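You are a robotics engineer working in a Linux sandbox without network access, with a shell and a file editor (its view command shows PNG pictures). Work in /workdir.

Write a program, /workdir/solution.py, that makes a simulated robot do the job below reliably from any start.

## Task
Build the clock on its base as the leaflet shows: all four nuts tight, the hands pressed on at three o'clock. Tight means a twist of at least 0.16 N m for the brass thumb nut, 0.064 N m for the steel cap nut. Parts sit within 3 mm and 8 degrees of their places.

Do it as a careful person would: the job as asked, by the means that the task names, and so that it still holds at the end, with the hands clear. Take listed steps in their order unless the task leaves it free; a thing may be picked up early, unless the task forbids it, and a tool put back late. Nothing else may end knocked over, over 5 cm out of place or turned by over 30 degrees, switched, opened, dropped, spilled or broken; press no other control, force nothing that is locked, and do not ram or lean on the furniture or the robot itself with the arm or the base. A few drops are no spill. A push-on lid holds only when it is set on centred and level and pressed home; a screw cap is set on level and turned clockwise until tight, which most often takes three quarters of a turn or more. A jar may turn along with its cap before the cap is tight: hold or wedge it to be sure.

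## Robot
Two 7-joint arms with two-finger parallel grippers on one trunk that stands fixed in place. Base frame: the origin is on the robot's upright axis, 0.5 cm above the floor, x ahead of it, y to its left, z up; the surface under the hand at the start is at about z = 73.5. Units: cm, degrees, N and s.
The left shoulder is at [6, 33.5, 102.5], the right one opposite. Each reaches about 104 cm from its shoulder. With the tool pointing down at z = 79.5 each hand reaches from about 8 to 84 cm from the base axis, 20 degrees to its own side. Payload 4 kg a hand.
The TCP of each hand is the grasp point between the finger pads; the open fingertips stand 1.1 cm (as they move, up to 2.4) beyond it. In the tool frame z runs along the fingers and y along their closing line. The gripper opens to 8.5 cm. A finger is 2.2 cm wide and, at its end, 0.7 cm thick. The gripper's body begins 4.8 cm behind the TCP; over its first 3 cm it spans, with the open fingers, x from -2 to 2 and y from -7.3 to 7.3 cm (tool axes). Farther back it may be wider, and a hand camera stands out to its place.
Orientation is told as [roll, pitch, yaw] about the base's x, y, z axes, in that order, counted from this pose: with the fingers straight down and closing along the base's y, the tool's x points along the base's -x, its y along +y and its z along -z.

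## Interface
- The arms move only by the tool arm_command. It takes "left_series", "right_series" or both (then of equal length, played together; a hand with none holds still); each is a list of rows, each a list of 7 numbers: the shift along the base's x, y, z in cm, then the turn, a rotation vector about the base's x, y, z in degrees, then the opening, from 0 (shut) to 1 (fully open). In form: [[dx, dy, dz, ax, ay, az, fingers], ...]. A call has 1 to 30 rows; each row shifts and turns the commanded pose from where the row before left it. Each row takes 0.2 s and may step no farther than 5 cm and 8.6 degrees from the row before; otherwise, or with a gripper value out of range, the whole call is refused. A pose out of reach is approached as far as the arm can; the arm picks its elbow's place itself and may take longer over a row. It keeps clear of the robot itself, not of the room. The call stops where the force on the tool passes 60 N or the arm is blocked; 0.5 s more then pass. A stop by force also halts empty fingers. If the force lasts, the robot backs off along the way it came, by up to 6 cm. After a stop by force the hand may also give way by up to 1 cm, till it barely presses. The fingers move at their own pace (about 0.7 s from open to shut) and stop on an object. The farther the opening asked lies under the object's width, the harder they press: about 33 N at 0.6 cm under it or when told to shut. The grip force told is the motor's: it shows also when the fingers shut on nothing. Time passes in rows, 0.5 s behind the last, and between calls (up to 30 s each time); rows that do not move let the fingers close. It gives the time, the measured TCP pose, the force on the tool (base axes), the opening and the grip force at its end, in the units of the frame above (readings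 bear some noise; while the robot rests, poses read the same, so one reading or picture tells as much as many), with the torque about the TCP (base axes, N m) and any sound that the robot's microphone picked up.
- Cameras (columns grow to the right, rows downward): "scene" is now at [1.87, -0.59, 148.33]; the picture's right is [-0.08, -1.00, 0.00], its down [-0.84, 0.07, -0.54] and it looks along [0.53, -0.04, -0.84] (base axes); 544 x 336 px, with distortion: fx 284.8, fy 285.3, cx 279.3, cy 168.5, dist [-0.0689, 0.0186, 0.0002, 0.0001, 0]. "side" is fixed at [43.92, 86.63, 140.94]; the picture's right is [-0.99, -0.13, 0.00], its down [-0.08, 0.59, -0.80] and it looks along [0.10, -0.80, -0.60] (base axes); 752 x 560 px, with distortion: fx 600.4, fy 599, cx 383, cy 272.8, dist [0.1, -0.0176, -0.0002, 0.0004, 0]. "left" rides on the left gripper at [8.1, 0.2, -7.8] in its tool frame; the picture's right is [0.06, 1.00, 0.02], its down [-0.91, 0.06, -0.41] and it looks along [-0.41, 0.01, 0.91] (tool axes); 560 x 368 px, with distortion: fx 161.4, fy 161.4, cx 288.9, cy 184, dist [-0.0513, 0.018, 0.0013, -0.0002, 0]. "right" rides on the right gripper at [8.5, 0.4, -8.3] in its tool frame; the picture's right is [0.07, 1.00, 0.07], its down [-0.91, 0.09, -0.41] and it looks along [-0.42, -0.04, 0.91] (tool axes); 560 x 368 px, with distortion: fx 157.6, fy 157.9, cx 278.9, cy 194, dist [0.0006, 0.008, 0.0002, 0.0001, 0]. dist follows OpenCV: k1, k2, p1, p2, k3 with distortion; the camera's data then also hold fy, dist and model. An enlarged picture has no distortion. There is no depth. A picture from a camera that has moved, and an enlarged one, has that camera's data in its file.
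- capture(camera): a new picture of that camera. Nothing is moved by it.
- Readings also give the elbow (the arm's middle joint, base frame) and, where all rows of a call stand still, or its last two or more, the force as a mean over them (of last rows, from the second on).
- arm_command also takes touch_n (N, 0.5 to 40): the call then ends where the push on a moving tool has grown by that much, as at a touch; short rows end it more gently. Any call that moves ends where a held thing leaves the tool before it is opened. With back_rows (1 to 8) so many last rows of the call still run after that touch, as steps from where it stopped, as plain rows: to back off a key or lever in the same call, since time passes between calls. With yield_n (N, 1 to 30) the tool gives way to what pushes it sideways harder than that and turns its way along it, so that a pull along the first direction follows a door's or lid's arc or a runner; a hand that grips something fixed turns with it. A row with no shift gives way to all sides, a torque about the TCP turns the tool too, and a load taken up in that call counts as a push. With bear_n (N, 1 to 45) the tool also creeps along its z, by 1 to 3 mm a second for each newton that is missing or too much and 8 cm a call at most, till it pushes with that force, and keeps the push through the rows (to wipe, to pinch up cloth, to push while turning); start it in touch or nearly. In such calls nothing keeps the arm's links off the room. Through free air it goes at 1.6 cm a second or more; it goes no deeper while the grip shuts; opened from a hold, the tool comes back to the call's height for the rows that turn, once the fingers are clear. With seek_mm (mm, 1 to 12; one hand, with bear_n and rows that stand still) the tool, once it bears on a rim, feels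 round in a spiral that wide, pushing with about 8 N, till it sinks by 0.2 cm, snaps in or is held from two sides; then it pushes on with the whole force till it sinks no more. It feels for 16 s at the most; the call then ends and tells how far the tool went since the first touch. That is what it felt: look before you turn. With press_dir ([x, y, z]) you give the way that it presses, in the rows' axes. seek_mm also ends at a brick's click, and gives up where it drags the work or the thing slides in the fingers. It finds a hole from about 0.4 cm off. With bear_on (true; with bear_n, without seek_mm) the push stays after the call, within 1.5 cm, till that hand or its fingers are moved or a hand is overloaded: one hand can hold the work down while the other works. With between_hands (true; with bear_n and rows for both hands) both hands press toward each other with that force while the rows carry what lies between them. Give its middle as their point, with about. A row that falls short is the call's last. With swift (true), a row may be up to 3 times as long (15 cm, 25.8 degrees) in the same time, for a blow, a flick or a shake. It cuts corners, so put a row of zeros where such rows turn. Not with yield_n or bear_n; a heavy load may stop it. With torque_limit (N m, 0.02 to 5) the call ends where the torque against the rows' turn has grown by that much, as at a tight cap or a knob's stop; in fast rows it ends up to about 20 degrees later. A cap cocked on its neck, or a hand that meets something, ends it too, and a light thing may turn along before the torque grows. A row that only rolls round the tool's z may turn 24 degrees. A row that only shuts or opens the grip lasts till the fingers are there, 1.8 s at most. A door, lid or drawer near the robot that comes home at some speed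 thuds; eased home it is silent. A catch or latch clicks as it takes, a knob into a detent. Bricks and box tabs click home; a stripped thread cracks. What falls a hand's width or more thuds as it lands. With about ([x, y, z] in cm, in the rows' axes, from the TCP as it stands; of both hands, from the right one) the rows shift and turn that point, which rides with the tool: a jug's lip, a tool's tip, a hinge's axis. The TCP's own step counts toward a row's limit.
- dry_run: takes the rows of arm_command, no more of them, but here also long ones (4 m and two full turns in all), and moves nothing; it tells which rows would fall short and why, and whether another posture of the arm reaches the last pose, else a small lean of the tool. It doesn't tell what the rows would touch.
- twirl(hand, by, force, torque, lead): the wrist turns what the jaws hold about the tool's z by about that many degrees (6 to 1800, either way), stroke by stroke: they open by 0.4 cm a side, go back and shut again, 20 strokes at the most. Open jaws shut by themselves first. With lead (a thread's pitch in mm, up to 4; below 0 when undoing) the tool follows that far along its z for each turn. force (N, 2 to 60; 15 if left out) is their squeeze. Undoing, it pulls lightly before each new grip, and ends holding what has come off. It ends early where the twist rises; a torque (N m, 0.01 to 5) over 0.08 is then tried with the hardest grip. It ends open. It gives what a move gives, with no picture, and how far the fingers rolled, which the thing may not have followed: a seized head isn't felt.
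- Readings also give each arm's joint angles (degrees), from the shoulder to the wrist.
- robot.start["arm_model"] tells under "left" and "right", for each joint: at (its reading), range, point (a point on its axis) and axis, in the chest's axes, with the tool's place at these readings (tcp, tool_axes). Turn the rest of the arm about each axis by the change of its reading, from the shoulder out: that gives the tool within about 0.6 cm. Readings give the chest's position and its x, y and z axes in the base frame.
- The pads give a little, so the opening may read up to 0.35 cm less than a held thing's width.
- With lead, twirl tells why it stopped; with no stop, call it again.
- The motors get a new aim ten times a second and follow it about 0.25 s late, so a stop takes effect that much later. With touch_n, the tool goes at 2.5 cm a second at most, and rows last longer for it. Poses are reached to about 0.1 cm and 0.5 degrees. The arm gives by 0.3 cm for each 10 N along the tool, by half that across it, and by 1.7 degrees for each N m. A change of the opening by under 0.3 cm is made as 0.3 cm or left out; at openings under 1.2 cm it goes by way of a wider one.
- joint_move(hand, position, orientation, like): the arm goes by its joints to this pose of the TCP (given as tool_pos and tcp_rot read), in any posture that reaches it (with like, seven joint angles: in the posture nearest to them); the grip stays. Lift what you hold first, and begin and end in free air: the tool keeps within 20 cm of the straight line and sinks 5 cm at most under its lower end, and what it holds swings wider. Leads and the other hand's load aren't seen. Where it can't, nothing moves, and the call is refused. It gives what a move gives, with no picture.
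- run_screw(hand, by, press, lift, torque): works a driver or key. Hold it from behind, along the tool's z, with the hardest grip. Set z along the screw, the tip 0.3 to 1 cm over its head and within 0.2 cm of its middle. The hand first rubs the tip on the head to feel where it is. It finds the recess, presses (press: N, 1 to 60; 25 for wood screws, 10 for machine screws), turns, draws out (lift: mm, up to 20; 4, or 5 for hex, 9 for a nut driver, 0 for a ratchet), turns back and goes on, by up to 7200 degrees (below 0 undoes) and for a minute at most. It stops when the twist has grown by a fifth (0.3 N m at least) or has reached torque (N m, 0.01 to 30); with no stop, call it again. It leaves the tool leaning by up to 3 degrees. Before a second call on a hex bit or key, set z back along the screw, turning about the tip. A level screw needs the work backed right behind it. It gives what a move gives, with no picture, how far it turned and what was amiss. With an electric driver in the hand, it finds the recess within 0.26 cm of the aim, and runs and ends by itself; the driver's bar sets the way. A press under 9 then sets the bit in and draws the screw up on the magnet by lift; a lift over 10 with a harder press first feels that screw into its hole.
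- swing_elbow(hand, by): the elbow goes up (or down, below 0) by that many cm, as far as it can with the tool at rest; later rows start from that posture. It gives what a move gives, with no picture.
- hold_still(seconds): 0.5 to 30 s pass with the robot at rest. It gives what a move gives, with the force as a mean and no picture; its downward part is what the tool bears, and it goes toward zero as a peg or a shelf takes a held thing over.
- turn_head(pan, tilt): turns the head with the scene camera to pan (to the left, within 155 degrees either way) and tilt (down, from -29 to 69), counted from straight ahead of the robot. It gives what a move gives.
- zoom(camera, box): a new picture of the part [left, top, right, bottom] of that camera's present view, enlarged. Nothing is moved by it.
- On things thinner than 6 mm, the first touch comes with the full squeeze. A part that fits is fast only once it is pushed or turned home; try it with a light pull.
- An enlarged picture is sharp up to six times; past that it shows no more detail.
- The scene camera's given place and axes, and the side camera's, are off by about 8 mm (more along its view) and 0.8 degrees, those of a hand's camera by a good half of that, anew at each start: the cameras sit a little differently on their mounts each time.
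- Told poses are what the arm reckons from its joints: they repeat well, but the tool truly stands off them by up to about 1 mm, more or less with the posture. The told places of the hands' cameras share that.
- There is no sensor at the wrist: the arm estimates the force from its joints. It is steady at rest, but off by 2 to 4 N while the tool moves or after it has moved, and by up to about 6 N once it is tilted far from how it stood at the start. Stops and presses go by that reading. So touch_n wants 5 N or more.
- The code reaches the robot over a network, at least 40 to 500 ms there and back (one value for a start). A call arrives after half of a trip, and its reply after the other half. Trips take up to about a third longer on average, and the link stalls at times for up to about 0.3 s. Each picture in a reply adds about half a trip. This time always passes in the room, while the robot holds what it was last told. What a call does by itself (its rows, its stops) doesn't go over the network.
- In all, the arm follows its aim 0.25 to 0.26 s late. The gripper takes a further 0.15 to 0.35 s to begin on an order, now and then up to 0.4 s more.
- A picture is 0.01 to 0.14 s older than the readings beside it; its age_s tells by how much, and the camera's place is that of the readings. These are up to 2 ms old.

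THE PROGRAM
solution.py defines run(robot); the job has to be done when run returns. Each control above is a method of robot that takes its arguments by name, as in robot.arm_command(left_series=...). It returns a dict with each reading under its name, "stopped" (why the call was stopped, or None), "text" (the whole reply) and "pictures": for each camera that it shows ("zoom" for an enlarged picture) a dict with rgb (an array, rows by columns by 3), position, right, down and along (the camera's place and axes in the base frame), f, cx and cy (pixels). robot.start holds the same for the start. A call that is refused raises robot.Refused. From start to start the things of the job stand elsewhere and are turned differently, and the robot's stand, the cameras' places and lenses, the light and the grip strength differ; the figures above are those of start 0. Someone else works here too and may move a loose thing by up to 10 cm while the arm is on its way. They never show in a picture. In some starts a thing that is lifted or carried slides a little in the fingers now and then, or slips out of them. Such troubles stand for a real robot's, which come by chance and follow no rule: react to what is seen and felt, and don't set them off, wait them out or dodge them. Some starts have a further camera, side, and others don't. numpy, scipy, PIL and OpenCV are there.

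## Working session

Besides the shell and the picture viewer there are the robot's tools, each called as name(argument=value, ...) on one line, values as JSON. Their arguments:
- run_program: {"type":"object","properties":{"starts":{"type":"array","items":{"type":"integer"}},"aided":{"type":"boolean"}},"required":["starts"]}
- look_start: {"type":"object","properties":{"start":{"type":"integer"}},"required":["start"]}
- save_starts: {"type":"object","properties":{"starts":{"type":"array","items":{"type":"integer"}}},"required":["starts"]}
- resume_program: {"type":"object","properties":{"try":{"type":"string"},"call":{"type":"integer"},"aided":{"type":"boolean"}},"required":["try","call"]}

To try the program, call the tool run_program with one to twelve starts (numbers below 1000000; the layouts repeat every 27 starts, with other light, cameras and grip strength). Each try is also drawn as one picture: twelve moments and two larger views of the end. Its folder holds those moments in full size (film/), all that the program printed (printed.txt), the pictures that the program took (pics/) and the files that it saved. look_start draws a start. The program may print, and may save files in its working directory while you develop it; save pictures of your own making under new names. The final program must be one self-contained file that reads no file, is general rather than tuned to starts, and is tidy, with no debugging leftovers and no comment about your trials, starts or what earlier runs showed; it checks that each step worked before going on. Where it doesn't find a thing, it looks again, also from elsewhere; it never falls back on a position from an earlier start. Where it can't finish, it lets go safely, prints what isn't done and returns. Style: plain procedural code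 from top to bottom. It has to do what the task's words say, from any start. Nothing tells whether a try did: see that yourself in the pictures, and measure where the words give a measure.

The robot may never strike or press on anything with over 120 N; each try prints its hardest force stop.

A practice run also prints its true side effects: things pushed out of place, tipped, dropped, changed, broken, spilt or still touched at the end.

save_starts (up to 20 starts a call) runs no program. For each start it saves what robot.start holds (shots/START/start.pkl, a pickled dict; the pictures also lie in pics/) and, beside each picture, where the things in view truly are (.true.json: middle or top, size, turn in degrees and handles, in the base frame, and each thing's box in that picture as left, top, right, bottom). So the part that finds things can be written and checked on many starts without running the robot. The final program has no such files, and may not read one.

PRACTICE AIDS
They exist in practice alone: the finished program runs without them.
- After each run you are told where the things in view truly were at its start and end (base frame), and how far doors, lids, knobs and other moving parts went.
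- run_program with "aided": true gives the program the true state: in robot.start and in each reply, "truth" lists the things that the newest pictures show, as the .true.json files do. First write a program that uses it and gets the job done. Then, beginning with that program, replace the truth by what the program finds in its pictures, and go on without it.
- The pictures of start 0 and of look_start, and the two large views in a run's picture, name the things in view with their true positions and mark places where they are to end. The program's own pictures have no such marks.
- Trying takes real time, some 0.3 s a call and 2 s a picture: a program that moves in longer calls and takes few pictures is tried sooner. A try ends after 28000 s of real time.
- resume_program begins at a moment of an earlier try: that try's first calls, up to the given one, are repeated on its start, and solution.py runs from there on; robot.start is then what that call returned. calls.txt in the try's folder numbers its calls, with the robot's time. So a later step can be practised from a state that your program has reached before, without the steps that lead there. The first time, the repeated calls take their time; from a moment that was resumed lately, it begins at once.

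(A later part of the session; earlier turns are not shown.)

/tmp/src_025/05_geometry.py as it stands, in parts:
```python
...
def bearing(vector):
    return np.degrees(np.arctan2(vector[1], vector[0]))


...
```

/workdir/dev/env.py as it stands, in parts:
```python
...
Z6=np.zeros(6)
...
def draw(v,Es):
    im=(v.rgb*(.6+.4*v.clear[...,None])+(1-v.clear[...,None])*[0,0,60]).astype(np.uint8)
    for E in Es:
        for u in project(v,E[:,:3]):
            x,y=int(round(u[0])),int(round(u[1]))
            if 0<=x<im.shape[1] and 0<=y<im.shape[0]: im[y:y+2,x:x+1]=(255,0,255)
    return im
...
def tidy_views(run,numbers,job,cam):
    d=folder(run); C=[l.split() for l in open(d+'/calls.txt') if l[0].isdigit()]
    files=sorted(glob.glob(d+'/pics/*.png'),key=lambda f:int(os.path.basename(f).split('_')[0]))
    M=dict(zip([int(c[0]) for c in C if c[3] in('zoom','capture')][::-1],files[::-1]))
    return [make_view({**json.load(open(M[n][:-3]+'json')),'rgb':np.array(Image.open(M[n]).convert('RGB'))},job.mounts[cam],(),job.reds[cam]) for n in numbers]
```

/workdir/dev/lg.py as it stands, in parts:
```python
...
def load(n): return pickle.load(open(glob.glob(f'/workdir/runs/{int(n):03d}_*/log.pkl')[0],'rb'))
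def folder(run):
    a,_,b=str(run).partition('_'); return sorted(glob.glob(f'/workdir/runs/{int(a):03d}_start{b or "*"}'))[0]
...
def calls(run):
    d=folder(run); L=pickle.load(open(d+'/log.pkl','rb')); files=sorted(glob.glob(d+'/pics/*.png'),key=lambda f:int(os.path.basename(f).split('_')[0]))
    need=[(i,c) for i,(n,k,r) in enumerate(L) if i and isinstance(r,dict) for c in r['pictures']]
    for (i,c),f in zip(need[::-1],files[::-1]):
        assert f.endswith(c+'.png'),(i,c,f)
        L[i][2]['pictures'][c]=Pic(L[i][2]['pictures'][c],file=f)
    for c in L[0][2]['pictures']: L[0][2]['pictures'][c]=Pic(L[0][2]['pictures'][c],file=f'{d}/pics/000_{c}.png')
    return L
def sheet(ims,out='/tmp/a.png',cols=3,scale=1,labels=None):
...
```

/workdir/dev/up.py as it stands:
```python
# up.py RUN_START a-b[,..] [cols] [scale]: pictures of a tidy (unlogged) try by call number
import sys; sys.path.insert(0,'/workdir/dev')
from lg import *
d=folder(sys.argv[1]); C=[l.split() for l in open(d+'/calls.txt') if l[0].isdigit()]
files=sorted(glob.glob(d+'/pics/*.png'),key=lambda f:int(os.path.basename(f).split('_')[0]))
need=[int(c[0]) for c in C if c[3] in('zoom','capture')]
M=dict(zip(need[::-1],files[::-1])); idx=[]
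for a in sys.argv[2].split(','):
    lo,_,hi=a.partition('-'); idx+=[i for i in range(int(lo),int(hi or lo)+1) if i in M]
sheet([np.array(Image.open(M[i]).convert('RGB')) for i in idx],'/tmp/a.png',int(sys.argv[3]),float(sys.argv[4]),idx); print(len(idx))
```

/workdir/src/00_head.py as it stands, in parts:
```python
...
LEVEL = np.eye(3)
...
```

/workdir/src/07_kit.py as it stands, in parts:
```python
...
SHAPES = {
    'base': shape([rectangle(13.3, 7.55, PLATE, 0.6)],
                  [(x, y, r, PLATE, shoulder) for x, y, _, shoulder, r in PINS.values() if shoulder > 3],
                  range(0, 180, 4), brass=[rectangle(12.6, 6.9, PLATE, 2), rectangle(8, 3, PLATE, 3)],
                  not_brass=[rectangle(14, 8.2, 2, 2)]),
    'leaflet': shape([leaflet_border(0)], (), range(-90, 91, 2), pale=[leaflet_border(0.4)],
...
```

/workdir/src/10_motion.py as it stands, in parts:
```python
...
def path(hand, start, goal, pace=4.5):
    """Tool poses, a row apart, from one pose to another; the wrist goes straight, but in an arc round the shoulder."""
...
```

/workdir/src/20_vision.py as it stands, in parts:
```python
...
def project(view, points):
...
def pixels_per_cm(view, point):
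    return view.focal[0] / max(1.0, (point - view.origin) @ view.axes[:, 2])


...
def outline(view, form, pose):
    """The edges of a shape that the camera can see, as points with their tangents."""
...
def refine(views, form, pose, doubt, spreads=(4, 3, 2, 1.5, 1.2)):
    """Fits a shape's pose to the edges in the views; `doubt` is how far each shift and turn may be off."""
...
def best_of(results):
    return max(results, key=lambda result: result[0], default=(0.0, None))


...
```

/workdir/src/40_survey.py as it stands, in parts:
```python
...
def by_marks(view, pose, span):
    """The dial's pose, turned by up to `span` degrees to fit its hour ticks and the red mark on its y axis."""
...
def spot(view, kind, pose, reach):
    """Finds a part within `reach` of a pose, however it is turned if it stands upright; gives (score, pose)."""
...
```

```bash
cd /workdir; cat src/20_vision.py; cat src/07_kit.py
```

```text
# ---------------------------------------------------------------- pictures

def make_view(picture, mount, screens=(), red=1.0):
    """A picture with its camera's data; `screens` are sets of corners of solids that hide what is behind them."""
    u, _, vt = np.linalg.svd(np.column_stack([picture['right'], picture['down'], picture['along']]))
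    rgb = np.uint8(np.minimum(picture['rgb'] * [red, 1, 1], 255).round())
    view = mounted(SimpleNamespace(
        rgb=rgb, told=(np.array(picture['position'], float), u @ vt), dist=picture.get('dist'),
        focal=np.array([picture['f'], picture.get('fy', picture['f'])]), full_red=255 * min(red, 1),
        middle=np.array([picture['cx'], picture['cy']]), size=np.array(picture['rgb'].shape[1::-1]), layers={}), mount)
    view.clear = np.ones(view.rgb.shape[:2], np.float32)
    for corners in screens:
        cv2.fillConvexPoly(view.clear, cv2.convexHull(project(view, corners).round().astype(np.int32)), 0)
    view.gx, view.gy = gradients(view.rgb, view.clear, 1.0)
    return view


def gradients(rgb, clear, blur):
    soft = cv2.GaussianBlur(np.sqrt(rgb.astype(np.float32) + 4), (0, 0), blur)
    return [cv2.Sobel(soft, cv2.CV_32F, *order) * clear[..., None] / 8 for order in ((1, 0), (0, 1))]


def mounted(view, mount):
    """The view with its camera shifted and turned, in the camera's own axes, from where it is told to be."""
    origin, axes = chain(view.told, (mount[:3], rodrigues(mount[3:])))
    return SimpleNamespace(**{**vars(view), 'origin': origin, 'axes': axes})


def camera_of(view):
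    """A view's camera data without its pixels."""
    return SimpleNamespace(**{name: value for name, value in vars(view).items()
                              if name not in ('rgb', 'clear', 'gx', 'gy', 'layers')})


@lru_cache
def fold(k1, k2):
    """The squared radius, outside the picture, beyond which the formula for a lens's distortion turns back."""
    return max(np.linspace(0, 8, 81), key=lambda r2: np.sqrt(r2) * (1 + r2 * (k1 + r2 * k2)))


def project(view, points):
    local = (np.asarray(points, float) - view.origin) @ view.axes
    xy = local[..., :2] / np.maximum(local[..., 2:], 0.5)
    if view.dist is not None:
        k1, k2, p1, p2, k3 = view.dist
        r2 = np.minimum((xy * xy).sum(-1, keepdims=True), fold(k1, k2))
        xy = xy * (1 + r2 * (k1 + r2 * (k2 + r2 * k3)) + 2 * (xy @ [[p2], [p1]])) + r2 * [p2, p1]
    return xy * view.focal + view.middle


def sight(view, pixels):
    """Unit rays through pixels."""
    xy = (np.asarray(pixels, float) - view.middle) / view.focal
    if view.dist is not None:
        xy = cv2.undistortPointsIter(xy.reshape(-1, 1, 2), LEVEL, np.array(view.dist, float), None, None,
                                     (cv2.TERM_CRITERIA_COUNT, 30, 0)).reshape(xy.shape)
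    rays = np.concatenate([xy, np.ones_like(xy[..., :1])], -1) @ view.axes.T
    return rays / norm(rays, axis=-1, keepdims=True)


def at_height(view, pixels, z):
    rays = sight(view, pixels)
    return view.origin + rays * (z - view.origin[2]) / np.minimum(rays[..., 2:], -0.05)


def pixels_per_cm(view, point):
    return view.focal[0] / max(1.0, (point - view.origin) @ view.axes[:, 2])


def sample(image, pixels):
    pixels = np.asarray(pixels, np.float32)
    values = cv2.remap(image, pixels.reshape(-1, pixels.shape[-2], 2), None, cv2.INTER_LINEAR)
    return values.reshape(pixels.shape[:-1] + image.shape[2:])


def outline(view, form, pose):
    """The edges of a shape that the camera can see, as points with their tangents."""
    eye = (view.origin - pose[0]) @ pose[1]
    edges = form.edges
    if len(form.drums):
        x, y, radius, low, high = form.drums.T
        toward = np.arctan2(eye[1] - y, eye[0] - x)
        half = np.arccos(radius / np.maximum(np.hypot(eye[0] - x, eye[1] - y), radius))
        sides = [np.column_stack([x + radius * np.cos(a), y + radius * np.sin(a), low + (high - low) * k,
                                  0 * x, 0 * x, 1 + 0 * x])[half > 1.2]
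                 for a in (toward - half, toward + half) for k in (0.2, 0.4, 0.6, 0.8)]
        edges = np.vstack([edges] + sides)
        start, ray = edges[:, None, :3], (eye - edges[:, :3])[:, None]
        offset = start[..., :2] - form.drums[:, :2]
        ends = np.sort([(z - start[..., 2]) / ray[..., 2] for z in (low + 0.01, high - 0.01)], axis=0)
        nearest = -(offset * ray[..., :2]).sum(-1) / ((ray[..., :2] ** 2).sum(-1) + 1e-9)
        nearest = np.clip(nearest, np.maximum(ends[0], 0), ends[1])
        hidden = (ends[1] > 0) & (norm(offset + nearest[..., None] * ray[..., :2], axis=-1) < radius - 0.01)
        edges = edges[~hidden.any(1)]
    return np.hstack([placed(pose, edges[:, :3]), edges[:, 3:] @ pose[1].T])


def edge_pixels(view, edges):
    """Where edge points fall in the picture, and their normals there."""
    pixels = project(view, edges[:, :3])
    along = project(view, edges[:, :3] + 0.01 * edges[:, 3:]) - pixels
    return pixels, along[:, ::-1] * [1, -1] / (norm(along, axis=1, keepdims=True) + 1e-12)


def across(gx, gy, nx, ny):
    """By how much the colour changes faster across an edge than along it."""
    return np.maximum(norm(gx * nx + gy * ny, axis=-1) - norm(gx * ny - gy * nx, axis=-1), 0)


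def ramp(value, low, high):
    return np.clip((value - low) / (high - low), 0, 1)


def layers_of(view, shrink):
    """Edge strength in eight directions, then how well each pixel suits each colour name."""
    if shrink not in view.layers:
        rgb, clear = [cv2.resize(image, None, fx=1 / shrink, fy=1 / shrink, interpolation=cv2.INTER_AREA)
                      for image in (view.rgb, view.clear)]
        clear = cv2.erode(clear, np.ones((3, 3)))
        gx, gy = gradients(rgb, clear, 0.7)
        strength = np.array([across(gx, gy, float(np.cos(a)), float(np.sin(a))) for a in np.arange(8) * np.pi / 8])
        r, g, b = np.log(cv2.GaussianBlur(rgb.astype(np.float32), (0, 0), 0.6) + 6).transpose(2, 0, 1)
        light = np.maximum(r, g) - np.percentile(g[clear >= clear.max()], 60)
        yellow = ramp(g - b - 0.8 * (r - g), 0.12, 0.3)
        brass = yellow * np.maximum(ramp(r - g, 0.02, 0.1), r > np.log(view.full_red))
        copper = (1 - 0.7 * yellow) * ramp(r - g, 0.22, 0.34)
        steel = ramp(abs(r - b), 0.45, 0.25) * ramp(light, -1.0, -0.6)
        black = ramp(light, -0.35, -0.8)
        hole = ramp(cv2.morphologyEx(light, cv2.MORPH_BLACKHAT, np.ones((17, 17))), 0.15, 0.5)
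        pale = ramp(abs(r - b), 0.6, 0.4) * ramp(r - np.percentile(r, 30), 0.25, 0.5)
        colours = np.array([brass, copper, steel, black, hole, pale, 1 - brass, 1 - black, 1 - pale]) * clear
        view.layers[shrink] = np.pad(np.concatenate([strength / (strength + 0.3), colours]),
                                     ((0, 0), (MARGIN, MARGIN), (MARGIN, MARGIN))).astype(np.float32)
    return view.layers[shrink]


MARGIN = 90


def search(view, form, pose, reach, detail=14):
    """Slides a shape up to `reach` cm over the picture, seen at about `detail` pixels a cm; gives (score, pose)."""
    edges = outline(view, form, pose)
    middle = edges[:, :3].mean(0)
    scale = pixels_per_cm(view, middle)
    shrink = max(1, round(scale / detail))
    layers = layers_of(view, shrink)
    half = int(min(reach * scale / shrink + 1, MARGIN / 2 - 1))
    windows = np.lib.stride_tricks.sliding_window_view(layers, (2 * half + 1,) * 2, axis=(1, 2))

    def mean_of(layer, pixels):
        corner = np.round((pixels + 0.5) / shrink - 0.5).astype(int) + MARGIN - half
        column, row = np.clip(corner, 0, np.array(windows.shape[2:0:-1]) - 1).T
        return windows[layer, row, column].mean(0)

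    pixels, normals = edge_pixels(view, edges)
    score = mean_of(np.round(np.arctan2(normals[:, 1], normals[:, 0]) * 8 / np.pi).astype(int) % 8, pixels)
    for colour, points in form.patches:
        score *= 0.2 + 0.8 * mean_of(colour, project(view, placed(pose, points)))
    row, column = np.unravel_index(score.argmax(), score.shape)
    found = at_height(view, project(view, middle) + shrink * np.array([column - half, row - half]), middle[2])
    return float(score[row, column]), (pose[0] + found - middle, pose[1])


def scan(view, form, cells, reach):
    """Searches for a shape round each cell where its main colour shows; gives the best (score, pose) for each."""
    colour, points = form.patches[0]
    size = int(2 * reach * max((pixels_per_cm(view, cell) for cell in cells), default=0)) + 1
    near = cv2.dilate(layers_of(view, 1)[colour], np.ones((size, size)))
    results = {}
    for stance in form.stances if len(cells) else ():
        likely = sample(near, project(view, cells[:, None] + placed(stance, points)) + MARGIN).mean(1) > 0.6
        for k in np.flatnonzero(likely):
            results.setdefault(k, []).append(search(view, form, shifted(stance, cells[k]), reach))
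    return [best_of(tries) for tries in results.values()]


def snap(view, edges, spread):
    """The nearest clear edge in the picture for each edge point: its pixel, normal and weight."""
    pixels, normals = edge_pixels(view, edges)
    steps = np.arange(-int(6 * spread + 2), int(6 * spread + 2) + 1) * 0.5
    probes = pixels[:, None] + steps[:, None] * normals[:, None]
    s = across(sample(view.gx, probes), sample(view.gy, probes), normals[:, None, :1], normals[:, None, 1:])
    mid = s[:, 1:-1]
    weight = (mid >= s[:, :-2]) * (mid > s[:, 2:]) * mid / (mid + 0.15) * np.exp(-0.5 * (steps[1:-1] / spread) ** 2)
    rows, best = np.arange(len(s)), weight.argmax(1)
    a, b, c = s[rows, best], s[rows, best + 1], s[rows, best + 2]
    shift = steps[best + 1] + 0.25 * np.clip((c - a) / np.maximum(2 * b - a - c, 1e-6), -1, 1)
    return pixels + shift[:, None] * normals, normals, weight[rows, best]


def agreement(view, form, pose):
    """How well the visible part of a shape's outline lies on edges of the picture, from 0 to 1."""
    edges = outline(view, form, pose)
    seen = sample(view.clear, project(view, edges[:, :3]))
    return float((snap(view, edges, 1.5)[2] * seen).sum() / max(seen.sum(), 0.4 * len(seen)))


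def nudged(pose, change, pivot):
    """The pose shifted by change[:3] and turned by change[3:] about a point of its own."""
    axes = rodrigues(change[3:]) @ pose[1]
    return pose[0] + change[:3] + (pose[1] - axes) @ pivot, axes


def refine(views, form, pose, doubt, spreads=(4, 3, 2, 1.5, 1.2)):
    """Fits a shape's pose to the edges in the views; `doubt` is how far each shift and turn may be off."""
    pivot = form.edges[:, :3].mean(0)
    change, prior = np.zeros(6), np.diag(1 / np.square(doubt))
    for spread in spreads:
        now = nudged(pose, change, pivot)
        slopes, misses, weights = [], [], []
        for view in views:
            edges = outline(view, form, now)
            local = placed(inverse(now), edges[:, :3])
            found, normals, weight = snap(view, edges, spread)
            off = np.array([((project(view, placed(nudged(pose, change + d, pivot), local)) - found) * normals).sum(1)
                            for d in 1e-4 * np.eye(7, 6, -1)])
            slopes.append((off[1:] - off[0]).T / 1e-4)
            misses.append(off[0])
            weights.append(weight)
        slope, miss, weight, step = np.vstack(slopes), np.concatenate(misses), np.concatenate(weights), np.zeros(6)
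        for _ in range(4):
            w = weight / (1 + ((miss + slope @ step) / (0.6 * spread)) ** 2)
            step = np.linalg.solve(slope.T @ (slope * w[:, None]) + prior, -slope.T @ (w * miss) - prior @ change)
        change = change + step
    pose = nudged(pose, change, pivot)
    return np.mean([agreement(view, form, pose) for view in views]), pose


def best_of(results):
    return max(results, key=lambda result: result[0], default=(0.0, None))


def ranked(results, least=0.0):
    return sorted((result for result in results if result[0] >= least), key=lambda result: -result[0])


def crossing(views, points):
    """Where the views' lines of sight to their points pass nearest one another, and how far they miss that place."""
    sideways = [LEVEL - np.outer(ray, ray) / (ray @ ray) for ray in (p - view.origin for view, p in zip(views, points))]
    place = np.linalg.solve(sum(sideways) + 1e-3 * LEVEL, sum(map(np.dot, sideways, points)) + 1e-3 * points[0])
    return place, max(norm(matrix @ (place - p)) for matrix, p in zip(sideways, points))


def recognise(views, form, poses, reach):
    """Of poses that may each be off by up to `reach`, fits the likeliest to all views; gives the best (score, pose)."""
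    tries = []
    for pose in poses:
        scores, found = zip(*(search(view, form, pose, reach) for view in views))
        middle = pose[1] @ form.edges[:, :3].mean(0)
        place, miss = crossing(views, [p + middle for p, _ in found])
        tries.append((np.mean(scores) / (1 + (miss / 0.5) ** 2), (place - middle, pose[1])))
    fits = [refine(views, form, pose, [0.2, 0.2, 0.3, 0.1, 0.1, 0.1], (8, 6, 4, 3, 2, 1.5, 1.2))
            for _, pose in ranked(tries)[:16]]
    return best_of((score * ramp(np.mean([search(view, form, pose, 0)[0] for view in views]), -0.4, 0.6), pose)
                   for score, pose in fits)


def lens(job, camera, pose=None):
    """A camera's whole view from where it stands now, or with the tool at a pose, to aim by."""
    view = job.lenses[camera]
    if camera in SIDE:
        view.told = chain(pose or tool(job, camera), job.brackets[camera])
    return mounted(view, job.mounts[camera])


def in_frame(view, points):
    pixels = project(view, points)
    return ((pixels > 4) & (pixels < view.size - 4)).all(1)


def screened(job, view, point):
    """Whether the leaflet stands between the camera and a point."""
    return cdist(np.linspace(view.origin, point, 12), job.leaflet).min(initial=9) < 2.5


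def own_screens(job, camera):
    """Corners of solids that cover the parts of the robot in a camera's view: its hand's fingers, or both arms."""
    if camera in SIDE:
        solids = gripper_solids(job.reading[camera + '_opening'])[:4]
        return [placed(tool(job, camera), corners * [1, side, 1]) for corners in solids for side in (-1, 1)]
    cube, solids = np.array(list(product((-5.5, 5.5), repeat=3))), []
    for hand in SIDE:
        p, axes = tool(job, hand)
        joints = [SHOULDER[hand] - 25 * UP, SHOULDER[hand], job.reading[hand + '_elbow'], p - WRIST * axes[:, 2], p]
        solids += [np.vstack([a + cube, b + cube]) for a, b in zip(joints, joints[1:])]
    return solids


def look(job, camera, box=None):
    if box is None:
        picture = job.robot.capture(camera=camera)['pictures'][camera]
    else:
        picture = job.robot.zoom(camera=camera, box=[int(round(x)) for x in box])['pictures']['zoom']
    return make_view(picture, job.mounts[camera], own_screens(job, camera), job.reds[camera])


def look_round(job, pan):
    """The scene camera's view, turned this far to the left of the base."""
    job.reading = job.robot.turn_head(pan=float(np.clip(bearing(job.base[0]) + pan, -150, 150)), tilt=52)
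    view = look(job, 'scene')
    job.lenses['scene'] = camera_of(view)
    return view


def look_at(job, camera, points, rim):
    """An enlarged view of these points and `rim` cm round them."""
    wide = lens(job, camera)
    pixels, margin = project(wide, points), rim * pixels_per_cm(wide, points.mean(0))
    low, high = np.clip([pixels.min(0) - margin, pixels.max(0) + margin], 0, wide.size)
    size = wide.size * max(((high - low) / wide.size).max(), 1 / 6)
    corner = np.clip((low + high - size) / 2, 0, wide.size - size)
    return look(job, camera, [*corner, *(corner + size)] if size[0] < 0.85 * wide.size[0] else None)


def close_ups(job, camera, points, rim, detail=np.inf):
    """Views, enlarged up to `detail` pixels a cm, that between them show the points; each with its points' indices."""
    wide = lens(job, camera)
    pixels = project(wide, points)
    todo = np.flatnonzero(in_frame(wide, points))
    while len(todo):
        first = todo[pixels[todo, 0].argmin()]
        scale = pixels_per_cm(wide, points[first])
        span = np.maximum(wide.size * max(1 / 6, scale / detail) - 2 * rim * scale, 1)
        corners = [pixels[first] - span * [0.01, part] for part in np.linspace(0.01, 0.99, 7)]
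        group = max((todo[((pixels[todo] >= c) & (pixels[todo] <= c + span)).all(1)] for c in corners), key=len)
        yield look_at(job, camera, points[group], rim), group
        todo = np.setdiff1d(todo, group)


# ---------------------------------------------------------------- the kit (cm)

COLOURS = ['brass', 'copper', 'steel', 'black', 'hole', 'pale', 'not_brass', 'not_black', 'not_pale']
BORE, COUNTERSINK = 0.335, 0.46


def shape(edges, drums=(), turns=(0,), **patches):
    """What a thing looks like: sharp edges, cylinders along z (x, y, radius, bottom, top) and coloured points.

    `turns` are the directions to try when looking for it; the first colour is its main one."""
    return SimpleNamespace(edges=np.vstack(edges), drums=np.array(drums, float).reshape(-1, 5),
                           stances=[(np.zeros(3), about_z(turn)) for turn in turns],
                           patches=[(8 + COLOURS.index(name), np.vstack(points)[:, :3])
                                    for name, points in patches.items()])


def stances_of(form, leans, step, axis=(0, 1, 0)):
    """Poses in which a shape stands on the level zero, leant by each of these angles and turned every way."""
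    turns = [about_z(turn) @ rodrigues(np.radians(lean) * np.array(axis))
             for lean in leans for turn in range(0, 360, 360 if form.round and lean % 180 == 0 else step)]
    return [(-UP * (form.edges[:, :3] @ axes[2]).min(), axes) for axes in turns]


def fallen_shape(kind, leans, step, edges, drums=(), axis=(0, 1, 0)):
    """A part's shape with its underside added, and the poses that it can rest in, by itself or propped up."""
    top = SHAPES[kind]
    form = shape([top.edges, *edges], [*top.drums, *drums])
    form.patches, form.round = top.patches[:1], len(top.stances) == 1
    form.stances = stances_of(form, leans, step, axis)
    form.propped = stances_of(form, *((range(15, 180, 15), 20) if form.round else ((-32, -16, 16, 32), step)))
    return form


def fallen_wheel(kind, leans, level, inner):
    edges = [circle(COUNTERSINK, 0, 32), circle(BORE, 0.12, 32), circle(inner, level - 0.3, 64),
             circle(inner + 0.38, level - 0.3, 23)]
    drums = [(0, 0, 0.62, 0.12, level), (0, 0, inner + 0.38, level - 0.3, level)]
    return fallen_shape(kind, (0, *leans, 180), 12, edges, drums)


def fallen_hand(kind):
    return fallen_shape(kind, (0, 90, -90, 180), 4, [circle(BORE, 0), circle(0.75, 0, 32)], axis=(1, 0, 0))


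def wheel_shape(height, level, inner, metal):
    edges = [circle(BORE, height, 32), circle(0.62, height - 0.06, 32), circle(0.78, level + 0.13, 16),
             circle(inner, level, 64), circle(inner + 0.38, level, 23)]
    return shape(edges, [(0, 0, 0.62, level + 0.13, height - 0.06)], **{metal: [circle(inner + 0.18, level)]},
                 hole=[circle(0.1, height, 4)])


def hand_shape(neck, wide, half_width, tip):
    blade = [(0.8, 0.22), (neck, 0.15), (wide, half_width), (tip, 0)]
    inside = [circle(0.55, 0.9, 8), line((0.8, 0, 0.1), (tip - 0.4, 0, 0.1), 16),
              circle(0.6 * half_width, 0.1, 6, (wide + 0.1, 0))]
    beside = [(1.8, 0.6), (neck, 0.55), (wide, half_width + 0.35), (tip + 0.6, 0.05)]
    return shape([circle(BORE, 0.9), circle(0.75, 0.85, 32), mirrored(blade, 0.15, 0.15)], [(0, 0, 0.75, 0, 0.85)],
                 range(0, 360, 4), black=inside, not_black=[mirrored(beside, 0.1, 0.3)])


def leaflet_border(inset):
    """The A3 leaflet stands on its long edge and leans back along x."""
    border = rectangle(14.85 - inset, 21 - inset, 0, 1.5) + [14.85, 0, 0, 0, 0, 0]
    return (border.reshape(-1, 3) @ rodrigues([0, np.radians(62), 0])).reshape(-1, 6)


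# Pins of the base: x, y, tip, shoulder, radius under the shoulder. x points to three o'clock, y to twelve.
PINS = {
    'centre': (0, 0, 12.55, 2.45, 0.45), 'barrel': (-4.45, 0, 5.3, 2.4, 0.45), 'third': (3.64, 0, 7.5, 4.4, 0.45),
    'escape': (6.9, 0, 7.5, 4.95, 0.45), 'anchor': (9.9, 0, 7.5, 5.85, 0.45), 'bell': (-10.5, 5.0, 8.2, 6.3, 0.58),
    'three': (11.8, 0, 9.5, 7.55, 0.58), 'nine': (-11.8, 0, 9.5, 7.55, 0.58),
    'one': (3.3, 5.7, 8.87, 7.9, 0.47), 'five': (3.3, -5.7, 8.87, 7.9, 0.47),
    'seven': (-3.3, -5.7, 8.87, 7.9, 0.47), 'eleven': (-3.3, 5.7, 8.87, 7.9, 0.47),
}
PLATE = 2.25
PITCH = 0.1
HANDS = ('hour hand', 'minute hand')
POINTERS = ('anchor', *HANDS)
TRAIN = ('centre wheel', 'third wheel', 'escape wheel')
THREAD = 0.6
TWIST = {'thumb nut': 0.16, 'cap nut': 0.064}
ANCHOR_ARM = [(-0.15, 0.66), (0.21, 2.34), (1.3, 2.32), (1.54, 1.86), (0.59, 1.9), (0.41, 0.52)]

# Each shape has its origin at the foot of its axis.
SHAPES = {
    'base': shape([rectangle(13.3, 7.55, PLATE, 0.6)],
                  [(x, y, r, PLATE, shoulder) for x, y, _, shoulder, r in PINS.values() if shoulder > 3],
                  range(0, 180, 4), brass=[rectangle(12.6, 6.9, PLATE, 2), rectangle(8, 3, PLATE, 3)],
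                  not_brass=[rectangle(14, 8.2, 2, 2)]),
    'leaflet': shape([leaflet_border(0)], (), range(-90, 91, 2), pale=[leaflet_border(0.4)],
                     not_pale=[leaflet_border(-1.5)]),
    'pin': shape([circle(0.19, 0), circle(0.295, -0.11)], [(0, 0, 0.295, -0.7, -0.11)]),
    'barrel': shape([circle(BORE, 2, 48), circle(2.27, 2), circle(2.39, 2), circle(2.63, 2, 32),
                     circle(2.71, 1.92, 32), circle(3.55, 0.35, 29), circle(3.85, 0.3, 29)],
                    [(0, 0, 2.71, 0.35, 1.92)], brass=[circle(1.2, 2), circle(2, 2)], hole=[circle(0.1, 2, 4)]),
    'centre wheel': wheel_shape(4.0, 2.6, 2.38, 'brass'),
    'third wheel': wheel_shape(2.6, 1.24, 1.97, 'copper'),
    'escape wheel': wheel_shape(2.4, 1.21, 1.29, 'steel'),
    'anchor': shape([circle(BORE, 1.5), circle(0.65, 1.45, 32), mirrored(ANCHOR_ARM, 0.3, 0.12)],
                    [(0, 0, 0.65, 0, 1.45)], range(0, 360, 6),
                    black=[circle(0.45, 1.4, 6), mirrored([(0, 0.6), (0.3, 2.1), (1.3, 2.1)], 0.2, 0.25)],
                    not_black=[mirrored([(1.1, 0.9), (1.1, 1.4)], 0.2, 0.2),
                               mirrored([(-0.6, 1.2), (-0.2, 2.8), (1.6, 2.8)], 0.2, 0.4)]),
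    'anchor arms': shape([mirrored([(0, 1.36), *ANCHOR_ARM[1:5], (0.52, 1.36)], 0.3, 0.12)],
                         black=[mirrored([(0.3, 1.5), (0.4, 2.1), (1.3, 2.1)], 0.3, 0.25)]),
    'bell': shape([circle(0.35, 2.1, 48), circle(2.1, 1.55, 32), circle(2.4, 0.75, 32)], [(0, 0, 2.4, 0, 0.75)],
                  steel=[circle(0.7, 2.05, 8), circle(1.3, 1.8, 12)], hole=[circle(0.1, 2.1, 4)]),
    'bridge': shape([rectangle(13.1, 1.1, 0.5, 0.5)] + [circle(BORE, 0.5, 24, (x, 0)) for x in (-11.8, 0, 11.8)],
                    (), range(0, 180, 2), brass=[rectangle(12.7, 0.65, 0.5, 1.5)],
                    not_brass=[rectangle(13.9, 1.9, 0.3, 1.5)]),
    'thumb nut': shape([circle(BORE, 1.1), circle(1.1, 1.1, 48)], [(0, 0, 1.1, 0, 1.1)],
                       brass=[circle(0.75, 1.1, 12)], not_brass=[circle(1.55, 0.5)], hole=[circle(0.1, 1.1, 4)]),
    'hour wheel': shape([circle(BORE, 1.6, 32), circle(0.7, 1.6), circle(0.75, 1.55), circle(1.56, 0.3, 47)],
                        [(0, 0, 0.75, 0.3, 1.55)], brass=[circle(1.25, 0.3)], hole=[circle(0.1, 1.6, 4)]),
    'dial': shape([circle(7.82, 1.5, 96), circle(5.33, 1.5, 72)], pale=[circle(5.7, 1.5), circle(7.4, 1.5)],
                  not_pale=[circle(4.4, 1.5), circle(8.7, 1.5)]),
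    'hour hand': hand_shape(3.1, 3.7, 0.62, 5.05),
    'minute hand': hand_shape(4.5, 5.35, 0.38, 7.15),
    'cap nut': shape([circle(0.65, 1.4, 40), circle(0.9, 1.11, 32)], [(0, 0, 0.9, 0, 1.11)],
                     steel=[circle(0.1, 1.4, 4), circle(0.4, 1.4, 6)]),
}
FALLEN = {
    'barrel': fallen_shape('barrel', (0, 14, 180), 30, [circle(BORE, 0, 48), circle(3.55, 0, 59), circle(3.85, 0, 59)],
                           [(0, 0, 3.55, 0, 0.3)]),
    'centre wheel': fallen_wheel('centre wheel', (25, 46, 148), 2.6, 2.38),
    'third wheel': fallen_wheel('third wheel', (29, 143), 1.24, 1.97),
    'escape wheel': fallen_wheel('escape wheel', (37, 135), 1.21, 1.29),
    'anchor': fallen_shape('anchor', (0, -90, 127, 180), 8, [circle(COUNTERSINK, 0), mirrored(ANCHOR_ARM, 0, 0.12)]),
    'bell': fallen_shape('bell', (0, 20, 110, 180), 20, [circle(2.4, 0, 48), circle(2.15, 0, 48)],
                         [(0, 0, 2.1, 0.75, 1.55)]),
    'bridge': fallen_shape('bridge', (0, 4, 9), 2, []),
    'thumb nut': fallen_shape('thumb nut', (0, 90), 12, [circle(BORE, 0), circle(1.1, 0, 48)]),
    'hour wheel': fallen_shape('hour wheel', (0, 125, 180), 15, [circle(BORE, 0, 32), circle(1.56, 0, 47)],
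                               [(0, 0, 1.56, 0, 0.3)]),
    'dial': fallen_shape('dial', (0, 6, 12), 45, [circle(0.5, 0, 1)]),
    'hour hand': fallen_hand('hour hand'),
    'minute hand': fallen_hand('minute hand'),
    'cap nut': fallen_shape('cap nut', (0, 90, 180), 12, [circle(BORE, 0), circle(0.85, 0.03, 40)]),
}
SMALL_PARTS = ['barrel', 'centre wheel', 'third wheel', 'hour wheel', 'minute hand', 'hour hand', 'anchor',
               'thumb nut', 'escape wheel', 'bell', 'cap nut']

# A part's height, its width where it is gripped, and how far the fingers reach down from its top.
GRIPS = {
    'barrel': (2.0, 5.45, 1.3), 'centre wheel': (4.0, 1.25, 1.0), 'third wheel': (2.6, 1.25, 1.0),
    'escape wheel': (2.4, 1.25, 0.95), 'anchor': (1.5, 1.25, 1.0), 'bell': (2.1, 4.8, 1.9), 'bridge': (0.5, 2.2, 0.75),
    'thumb nut': (1.1, 2.2, 0.85), 'hour wheel': (1.6, 1.5, 1.05), 'dial': (1.5, 2.5, 0.9),
    'hour hand': (0.9, 1.45, 0.62), 'minute hand': (0.9, 1.45, 0.62), 'cap nut': (1.4, 1.8, 1.1),
}

# The point by which a fallen part is gripped in order to right it, and its width there.
SIDE_GRIPS = {
    'barrel': ((0, 0, 0.17), 7.3), 'centre wheel': ((0, 0, 2.45), 5.65), 'third wheel': ((0, 0, 1.1), 4.85),
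    'escape wheel': ((0, 0, 1.06), 3.45), 'anchor': ((0.7, 0, 0.15), 4.68), 'bell': ((0, 0, 0.5), 4.8),
    'thumb nut': ((0, 0, 0.55), 2.2), 'hour wheel': ((0, 0, 0.15), 3.25), 'hour hand': ((0, 0, 0.62), 1.45),
    'minute hand': ((0, 0, 0.62), 1.45), 'cap nut': ((0, 0, 0.6), 1.8),
}

# Parts that have to be held sideways on, and by how much their bores let them lean for the sake of the arm's reach.
LEANS = {'anchor': (0, 4, -4, 8, -8), 'bridge': (0, 3, -3, 5.5, -5.5)}

# The leaflet's steps: the part, its pin and direction, the height of its foot when it is home and when it meets
# the pin, and how far it may slide home by itself.
Step = namedtuple('Step', 'kind pin direction home entry fall')
STEPS = [
    Step('barrel', 'barrel', 0, 2.35, 5.3, 2.1), Step('centre wheel', 'centre', 0, 2.43, 12.55, 2.1),
    Step('third wheel', 'third', 0, 4.43, 7.5, 2.1), Step('escape wheel', 'escape', 0, 4.95, 7.5, 1.4),
    Step('anchor', 'anchor', 180, 5.85, 7.5, 0.7), Step('bell', 'bell', 0, 4.4, 6.3, 1.4),
    Step('bridge', 'centre', 0, 7.57, 12.55, 0.7), Step('thumb nut', 'three', 0, 8.07, 9.5, 0),
    Step('thumb nut', 'nine', 0, 8.07, 9.5, 0), Step('thumb nut', 'bell', 0, 6.5, 8.2, 0),
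    Step('hour wheel', 'centre', 0, 8.07, 12.55, 2.1), Step('dial', 'centre', 0, 7.9, 8.95, 0),
    Step('hour hand', 'centre', 0, 9.75, 12.55, 0), Step('minute hand', 'centre', 90, 10.65, 12.55, 0),
    Step('cap nut', 'centre', 0, 11.55, 12.55, 0),
]


def form_of(kind, pose):
    return SHAPES[kind] if lean_of(pose[1]) < 15 else FALLEN[kind]


def steadied(kind, pose, axes, limit):
    """The pose without its lean from these axes, if that is too small to trust. The bridge's roll hardly shows."""
    local = axes.T @ pose[1]
    lean = np.degrees(norm(local[2, :2] * [1, 0.12 if kind == 'bridge' else 1]))
    if local[2, 2] < 0 or lean > (1.2 if kind in ('bridge', 'dial') else limit):
        return pose
    return pose[0], axes @ about_z(bearing(local[:, 0]))


def middle_of(kind, pose):
    return placed(pose, FALLEN[kind].edges[:, :3].mean(0))


class GiveUp(Exception):
    """The job cannot go on."""
```

```bash
cd /workdir; python3 dev/up.py 046_start404 838-843,865-875,893-903 4 0.6
```

```text
Traceback (most recent call last):
  File "/workdir/dev/up.py", line 4, in <module>
    d=folder(sys.argv[1]); C=[l.split() for l in open(d+'/calls.txt') if l[0].isdigit()]
  File "/workdir/dev/lg.py", line 5, in folder
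    a,_,b=str(run).partition('_'); return sorted(glob.glob(f'/workdir/runs/{int(a):03d}_start{b or "*"}'))[0]
                                          ~~~~~~~~~~~~~~~~~~~~~~~~~~~~~~~~~~~~~~~~~~~~~~~~~~~~~~~~~~~~~~~~^^^
IndexError: list index out of range
```

View /tmp/a.png

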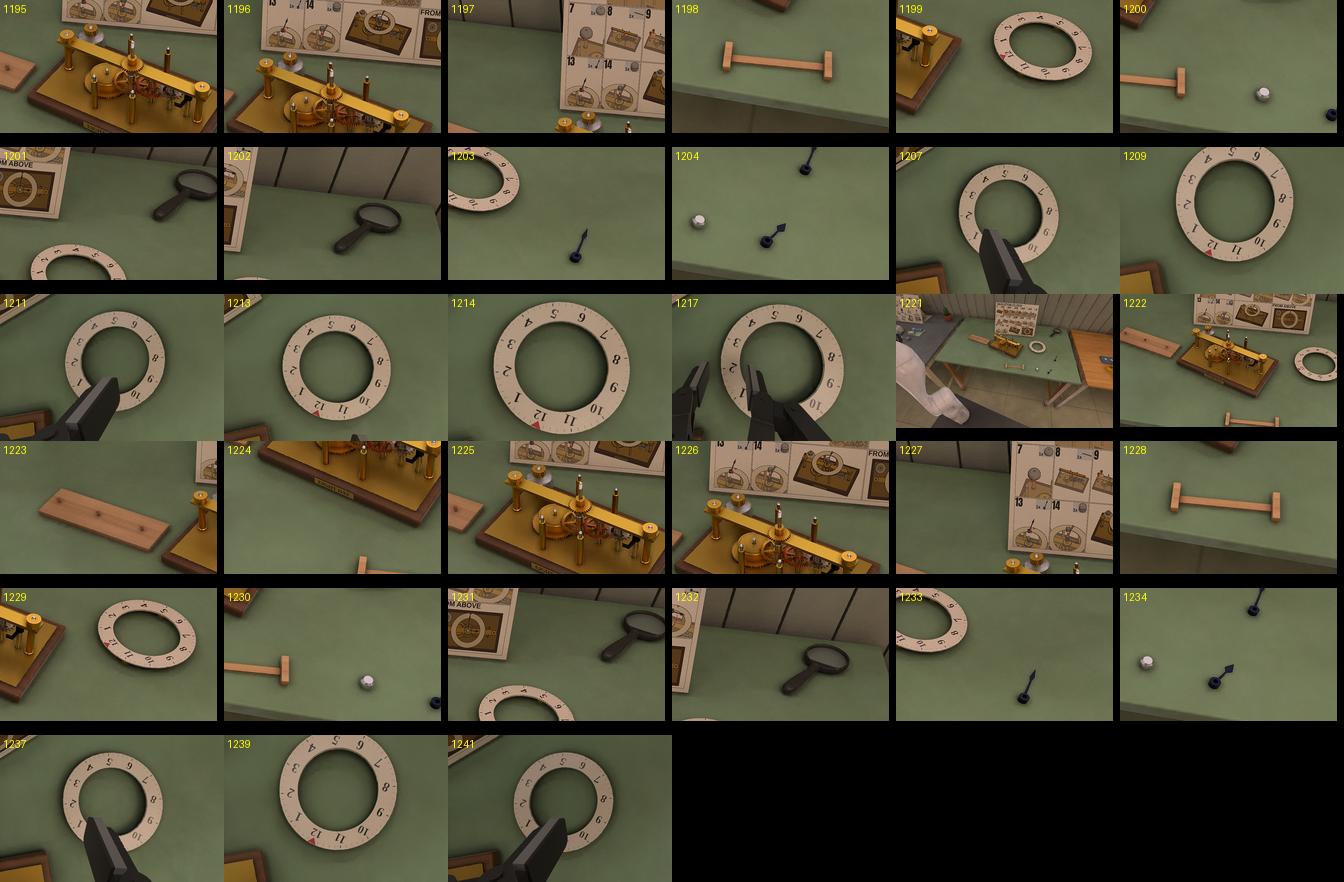

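```bash
cd /workdir; python3 dev/up.py 46_404 838-843,865-875,893-903 4 0.6
```

```text
15
```

View /tmp/a.png

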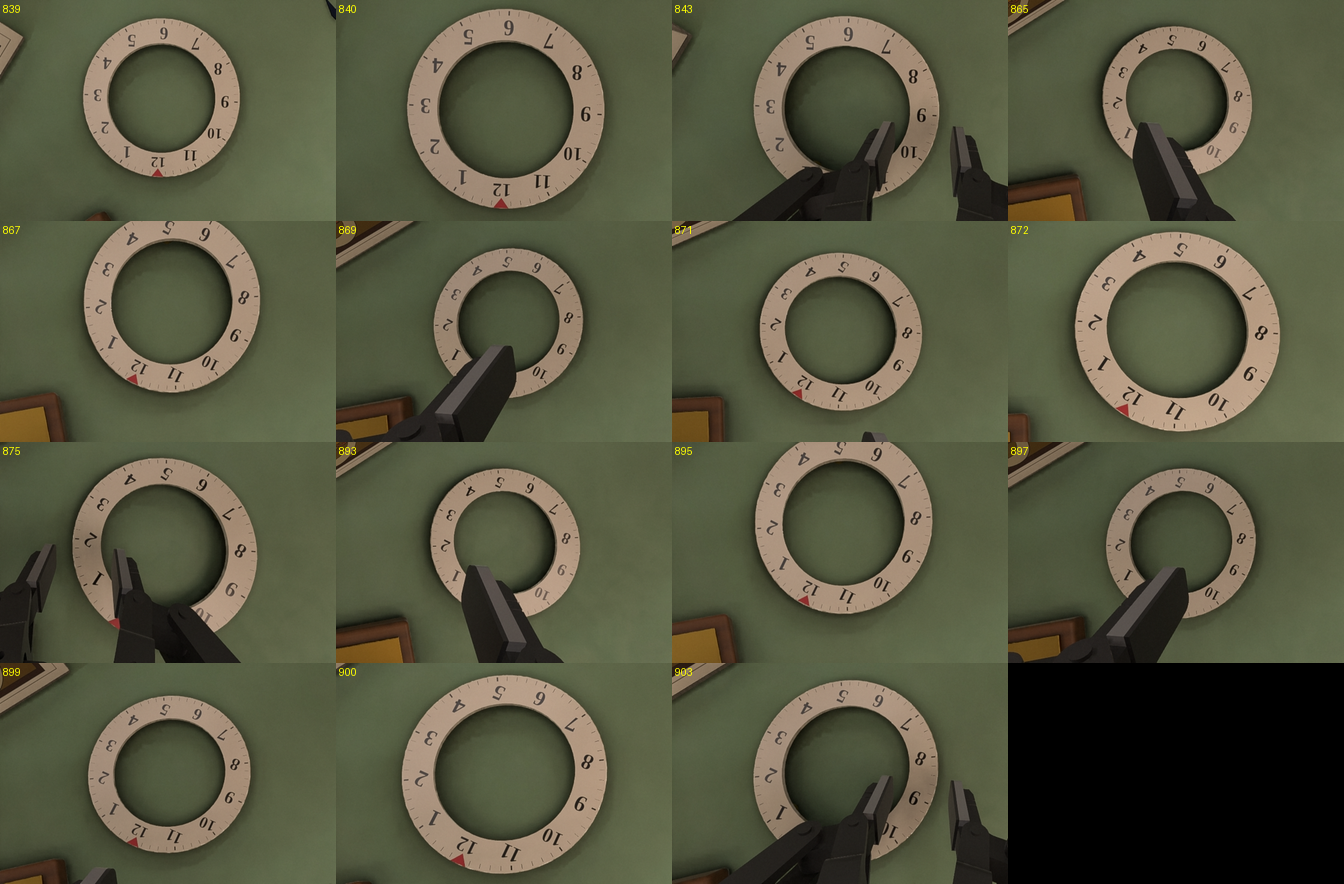

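```bash
cd /workdir; cat src/30_base.py | sed -n 1,146p | grep -n "reds" ; cat > /tmp/t.py <<'P'
import sys; sys.path.insert(0,'/workdir/dev')
from env import *
d=folder('46_404'); C=[l.split() for l in open(d+'/calls.txt') if l[0].isdigit()]
job=SimpleNamespace(mounts={'c':Z6},reds={'c':1.0})
for n in (839,840,843,865,867,869,871,872,875,893,899,900,903):
    v=tidy_views('46_404',[n],job,'c')[0]
    z=73.5
    best=best_of(spot(v,'dial',(np.array([84.9,2.6,z]),LEVEL),2.5) for z in np.arange(72.5,74.6,0.25))
    s,p=best
    s2,p=refine([v],SHAPES['dial'],p,[.2,.2,.4,1e-4,1e-4,1e-4])
    p=by_marks(v,p,180)
    print(n,round(s,2),round(s2,2),p[0],round(bearing(p[1][:,0]),1), v.origin)
P
python3 /tmp/t.py; ls runs/046_start404; cat runs/046_start404/printed.txt
```

```text
61:    job.reds[camera] = float(np.clip(job.reds[camera] * 1.26 * green / red, 0.8, 1.25))
839 0.89 0.9 [84.915  2.482 74.242] 46.2 [ 74.81   1.49 102.07]
840 0.87 0.86 [84.902  2.48  74.252] 46.2 [ 74.76   1.55 101.97]
843 0.6 0.69 [84.878  2.476 74.242] 166.2 [81.54 -4.34 91.29]
865 0.66 0.76 [85.132  2.409 74.348] 165.9 [ 90.65  14.49 105.37]
867 0.7 0.87 [84.984  2.494 74.24 ] 46.3 [ 70.89   8.2  104.99]
869 0.68 0.78 [85.033  2.445 74.27 ] 166.2 [ 81.4   -9.68 105.27]
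871 0.88 0.9 [85.122  2.454 74.363] 46.0 [ 79.35  10.24 102.64]
872 0.88 0.85 [85.124  2.452 74.344] 46.0 [ 79.35  10.23 102.64]
875 0.57 0.67 [85.101  2.471 74.355] 45.9 [86.43  8.39 91.69]
893 0.66 0.76 [85.124  2.423 74.35 ] -164.1 [ 90.76  14.5  105.45]
899 0.89 0.89 [85.078  2.399 74.32 ] 46.2 [ 75.33  -0.84 102.65]
900 0.88 0.87 [85.077  2.409 74.299] 46.2 [ 75.34  -0.85 102.64]
903 0.59 0.67 [85.044  2.415 74.296] 166.0 [82.02 -4.02 91.67]
calls.txt
film
film.png
pics
printed.txt
solution.py
The clock is not finished: the dial could not be set on its pin; still to be fitted: dial, hour hand, minute hand, cap nut.
```

```bash
cd /workdir; grep -n "capture" runs/046_start404/calls.txt | head -20; cat > /tmp/t.py <<'P'
import sys; sys.path.insert(0,'/workdir/dev')
from env import *
d=folder('46_404'); C=[l.split() for l in open(d+'/calls.txt') if l[0].isdigit()]
files=sorted(glob.glob(d+'/pics/*.png'),key=lambda f:int(os.path.basename(f).split('_')[0]))
M=dict(zip([int(c[0]) for c in C if c[3] in('zoom','capture')][::-1],files[::-1]))
job=SimpleNamespace(mounts={'c':Z6},reds={'c':1.0})
ims=[];lab=[]
for n in sorted(M):
    if n>864: break
    j=json.load(open(M[n][:-3]+'json'))
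    if j['position'][2]<140: continue
    v=tidy_views('46_404',[n],job,'c')[0]
    P=np.array([84.9,2.6,75.8]); u=project(v,P)
    if norm(u-v.size/2)<60 and pixels_per_cm(v,P)>8:
        s,p=spot(v,'dial',(np.array([84.9,2.6,74.3]),LEVEL),3)
        print(n,round(s,2),p[0],round(bearing(p[1][:,0]),1))
        ims.append(draw(v,[outline(v,SHAPES['dial'],p)])); lab.append(n)
sheet(ims,'/tmp/a.png',2,1.0,lab)
P
python3 /tmp/t.py; sed -n 50,64p src/30_base.py
```

```text
6:6 16.2 s capture
9:9 21.6 s capture
96:96 90.2 s capture
334:334 441.6 s capture
339:339 447.4 s capture
357:357 459.1 s capture
360:360 461.9 s capture
373:373 480.5 s capture
849:849 1381.7 s capture
879:879 1442.5 s capture
907:907 1504.1 s capture
935:935 1565.3 s capture
965:965 1624.7 s capture
993:993 1685.1 s capture
1023:1023 1745.5 s capture
1051:1051 1808.6 s capture
1079:1079 1867.6 s capture
1107:1107 1929.9 s capture
1135:1135 1991.3 s capture
1163:1163 2051.5 s capture
97 0.85 [85.287  2.577 74.3  ] 45.9
109 0.85 [85.333  2.58  74.3  ] 45.9


def mount_from(view, apparent, true):
    """The mount with which a thing that appears at one pose is seen at its true one."""
    shift, turn = chain(chain(inverse(view.told), chain(true, inverse(apparent))), (view.origin, view.axes))
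    return np.append(shift, Rotation.from_matrix(turn).as_rotvec())


def balance(job, camera, view, base):
    """Takes out the camera's colour cast by the brass of the base's plate."""
    red, green, _ = np.median(sample(view.rgb, project(view, placed(base, SHAPES['base'].patches[0][1]))), 0) + 1
    job.reds[camera] = float(np.clip(job.reds[camera] * 1.26 * green / red, 0.8, 1.25))


def find_base(job):
```

View /tmp/a.png

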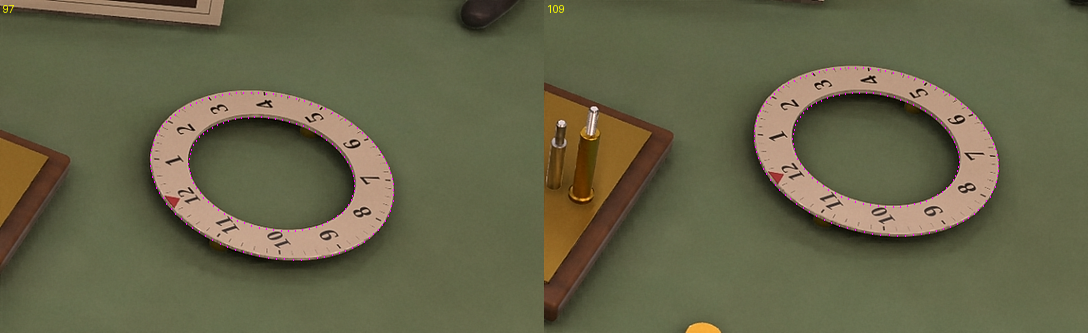

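save_starts(starts=[404])

```text
shots/404: start.pkl, pics/000_scene.true.json, pics/000_right.true.json, pics/000_left.true.json, pics/000_side.true.json
```

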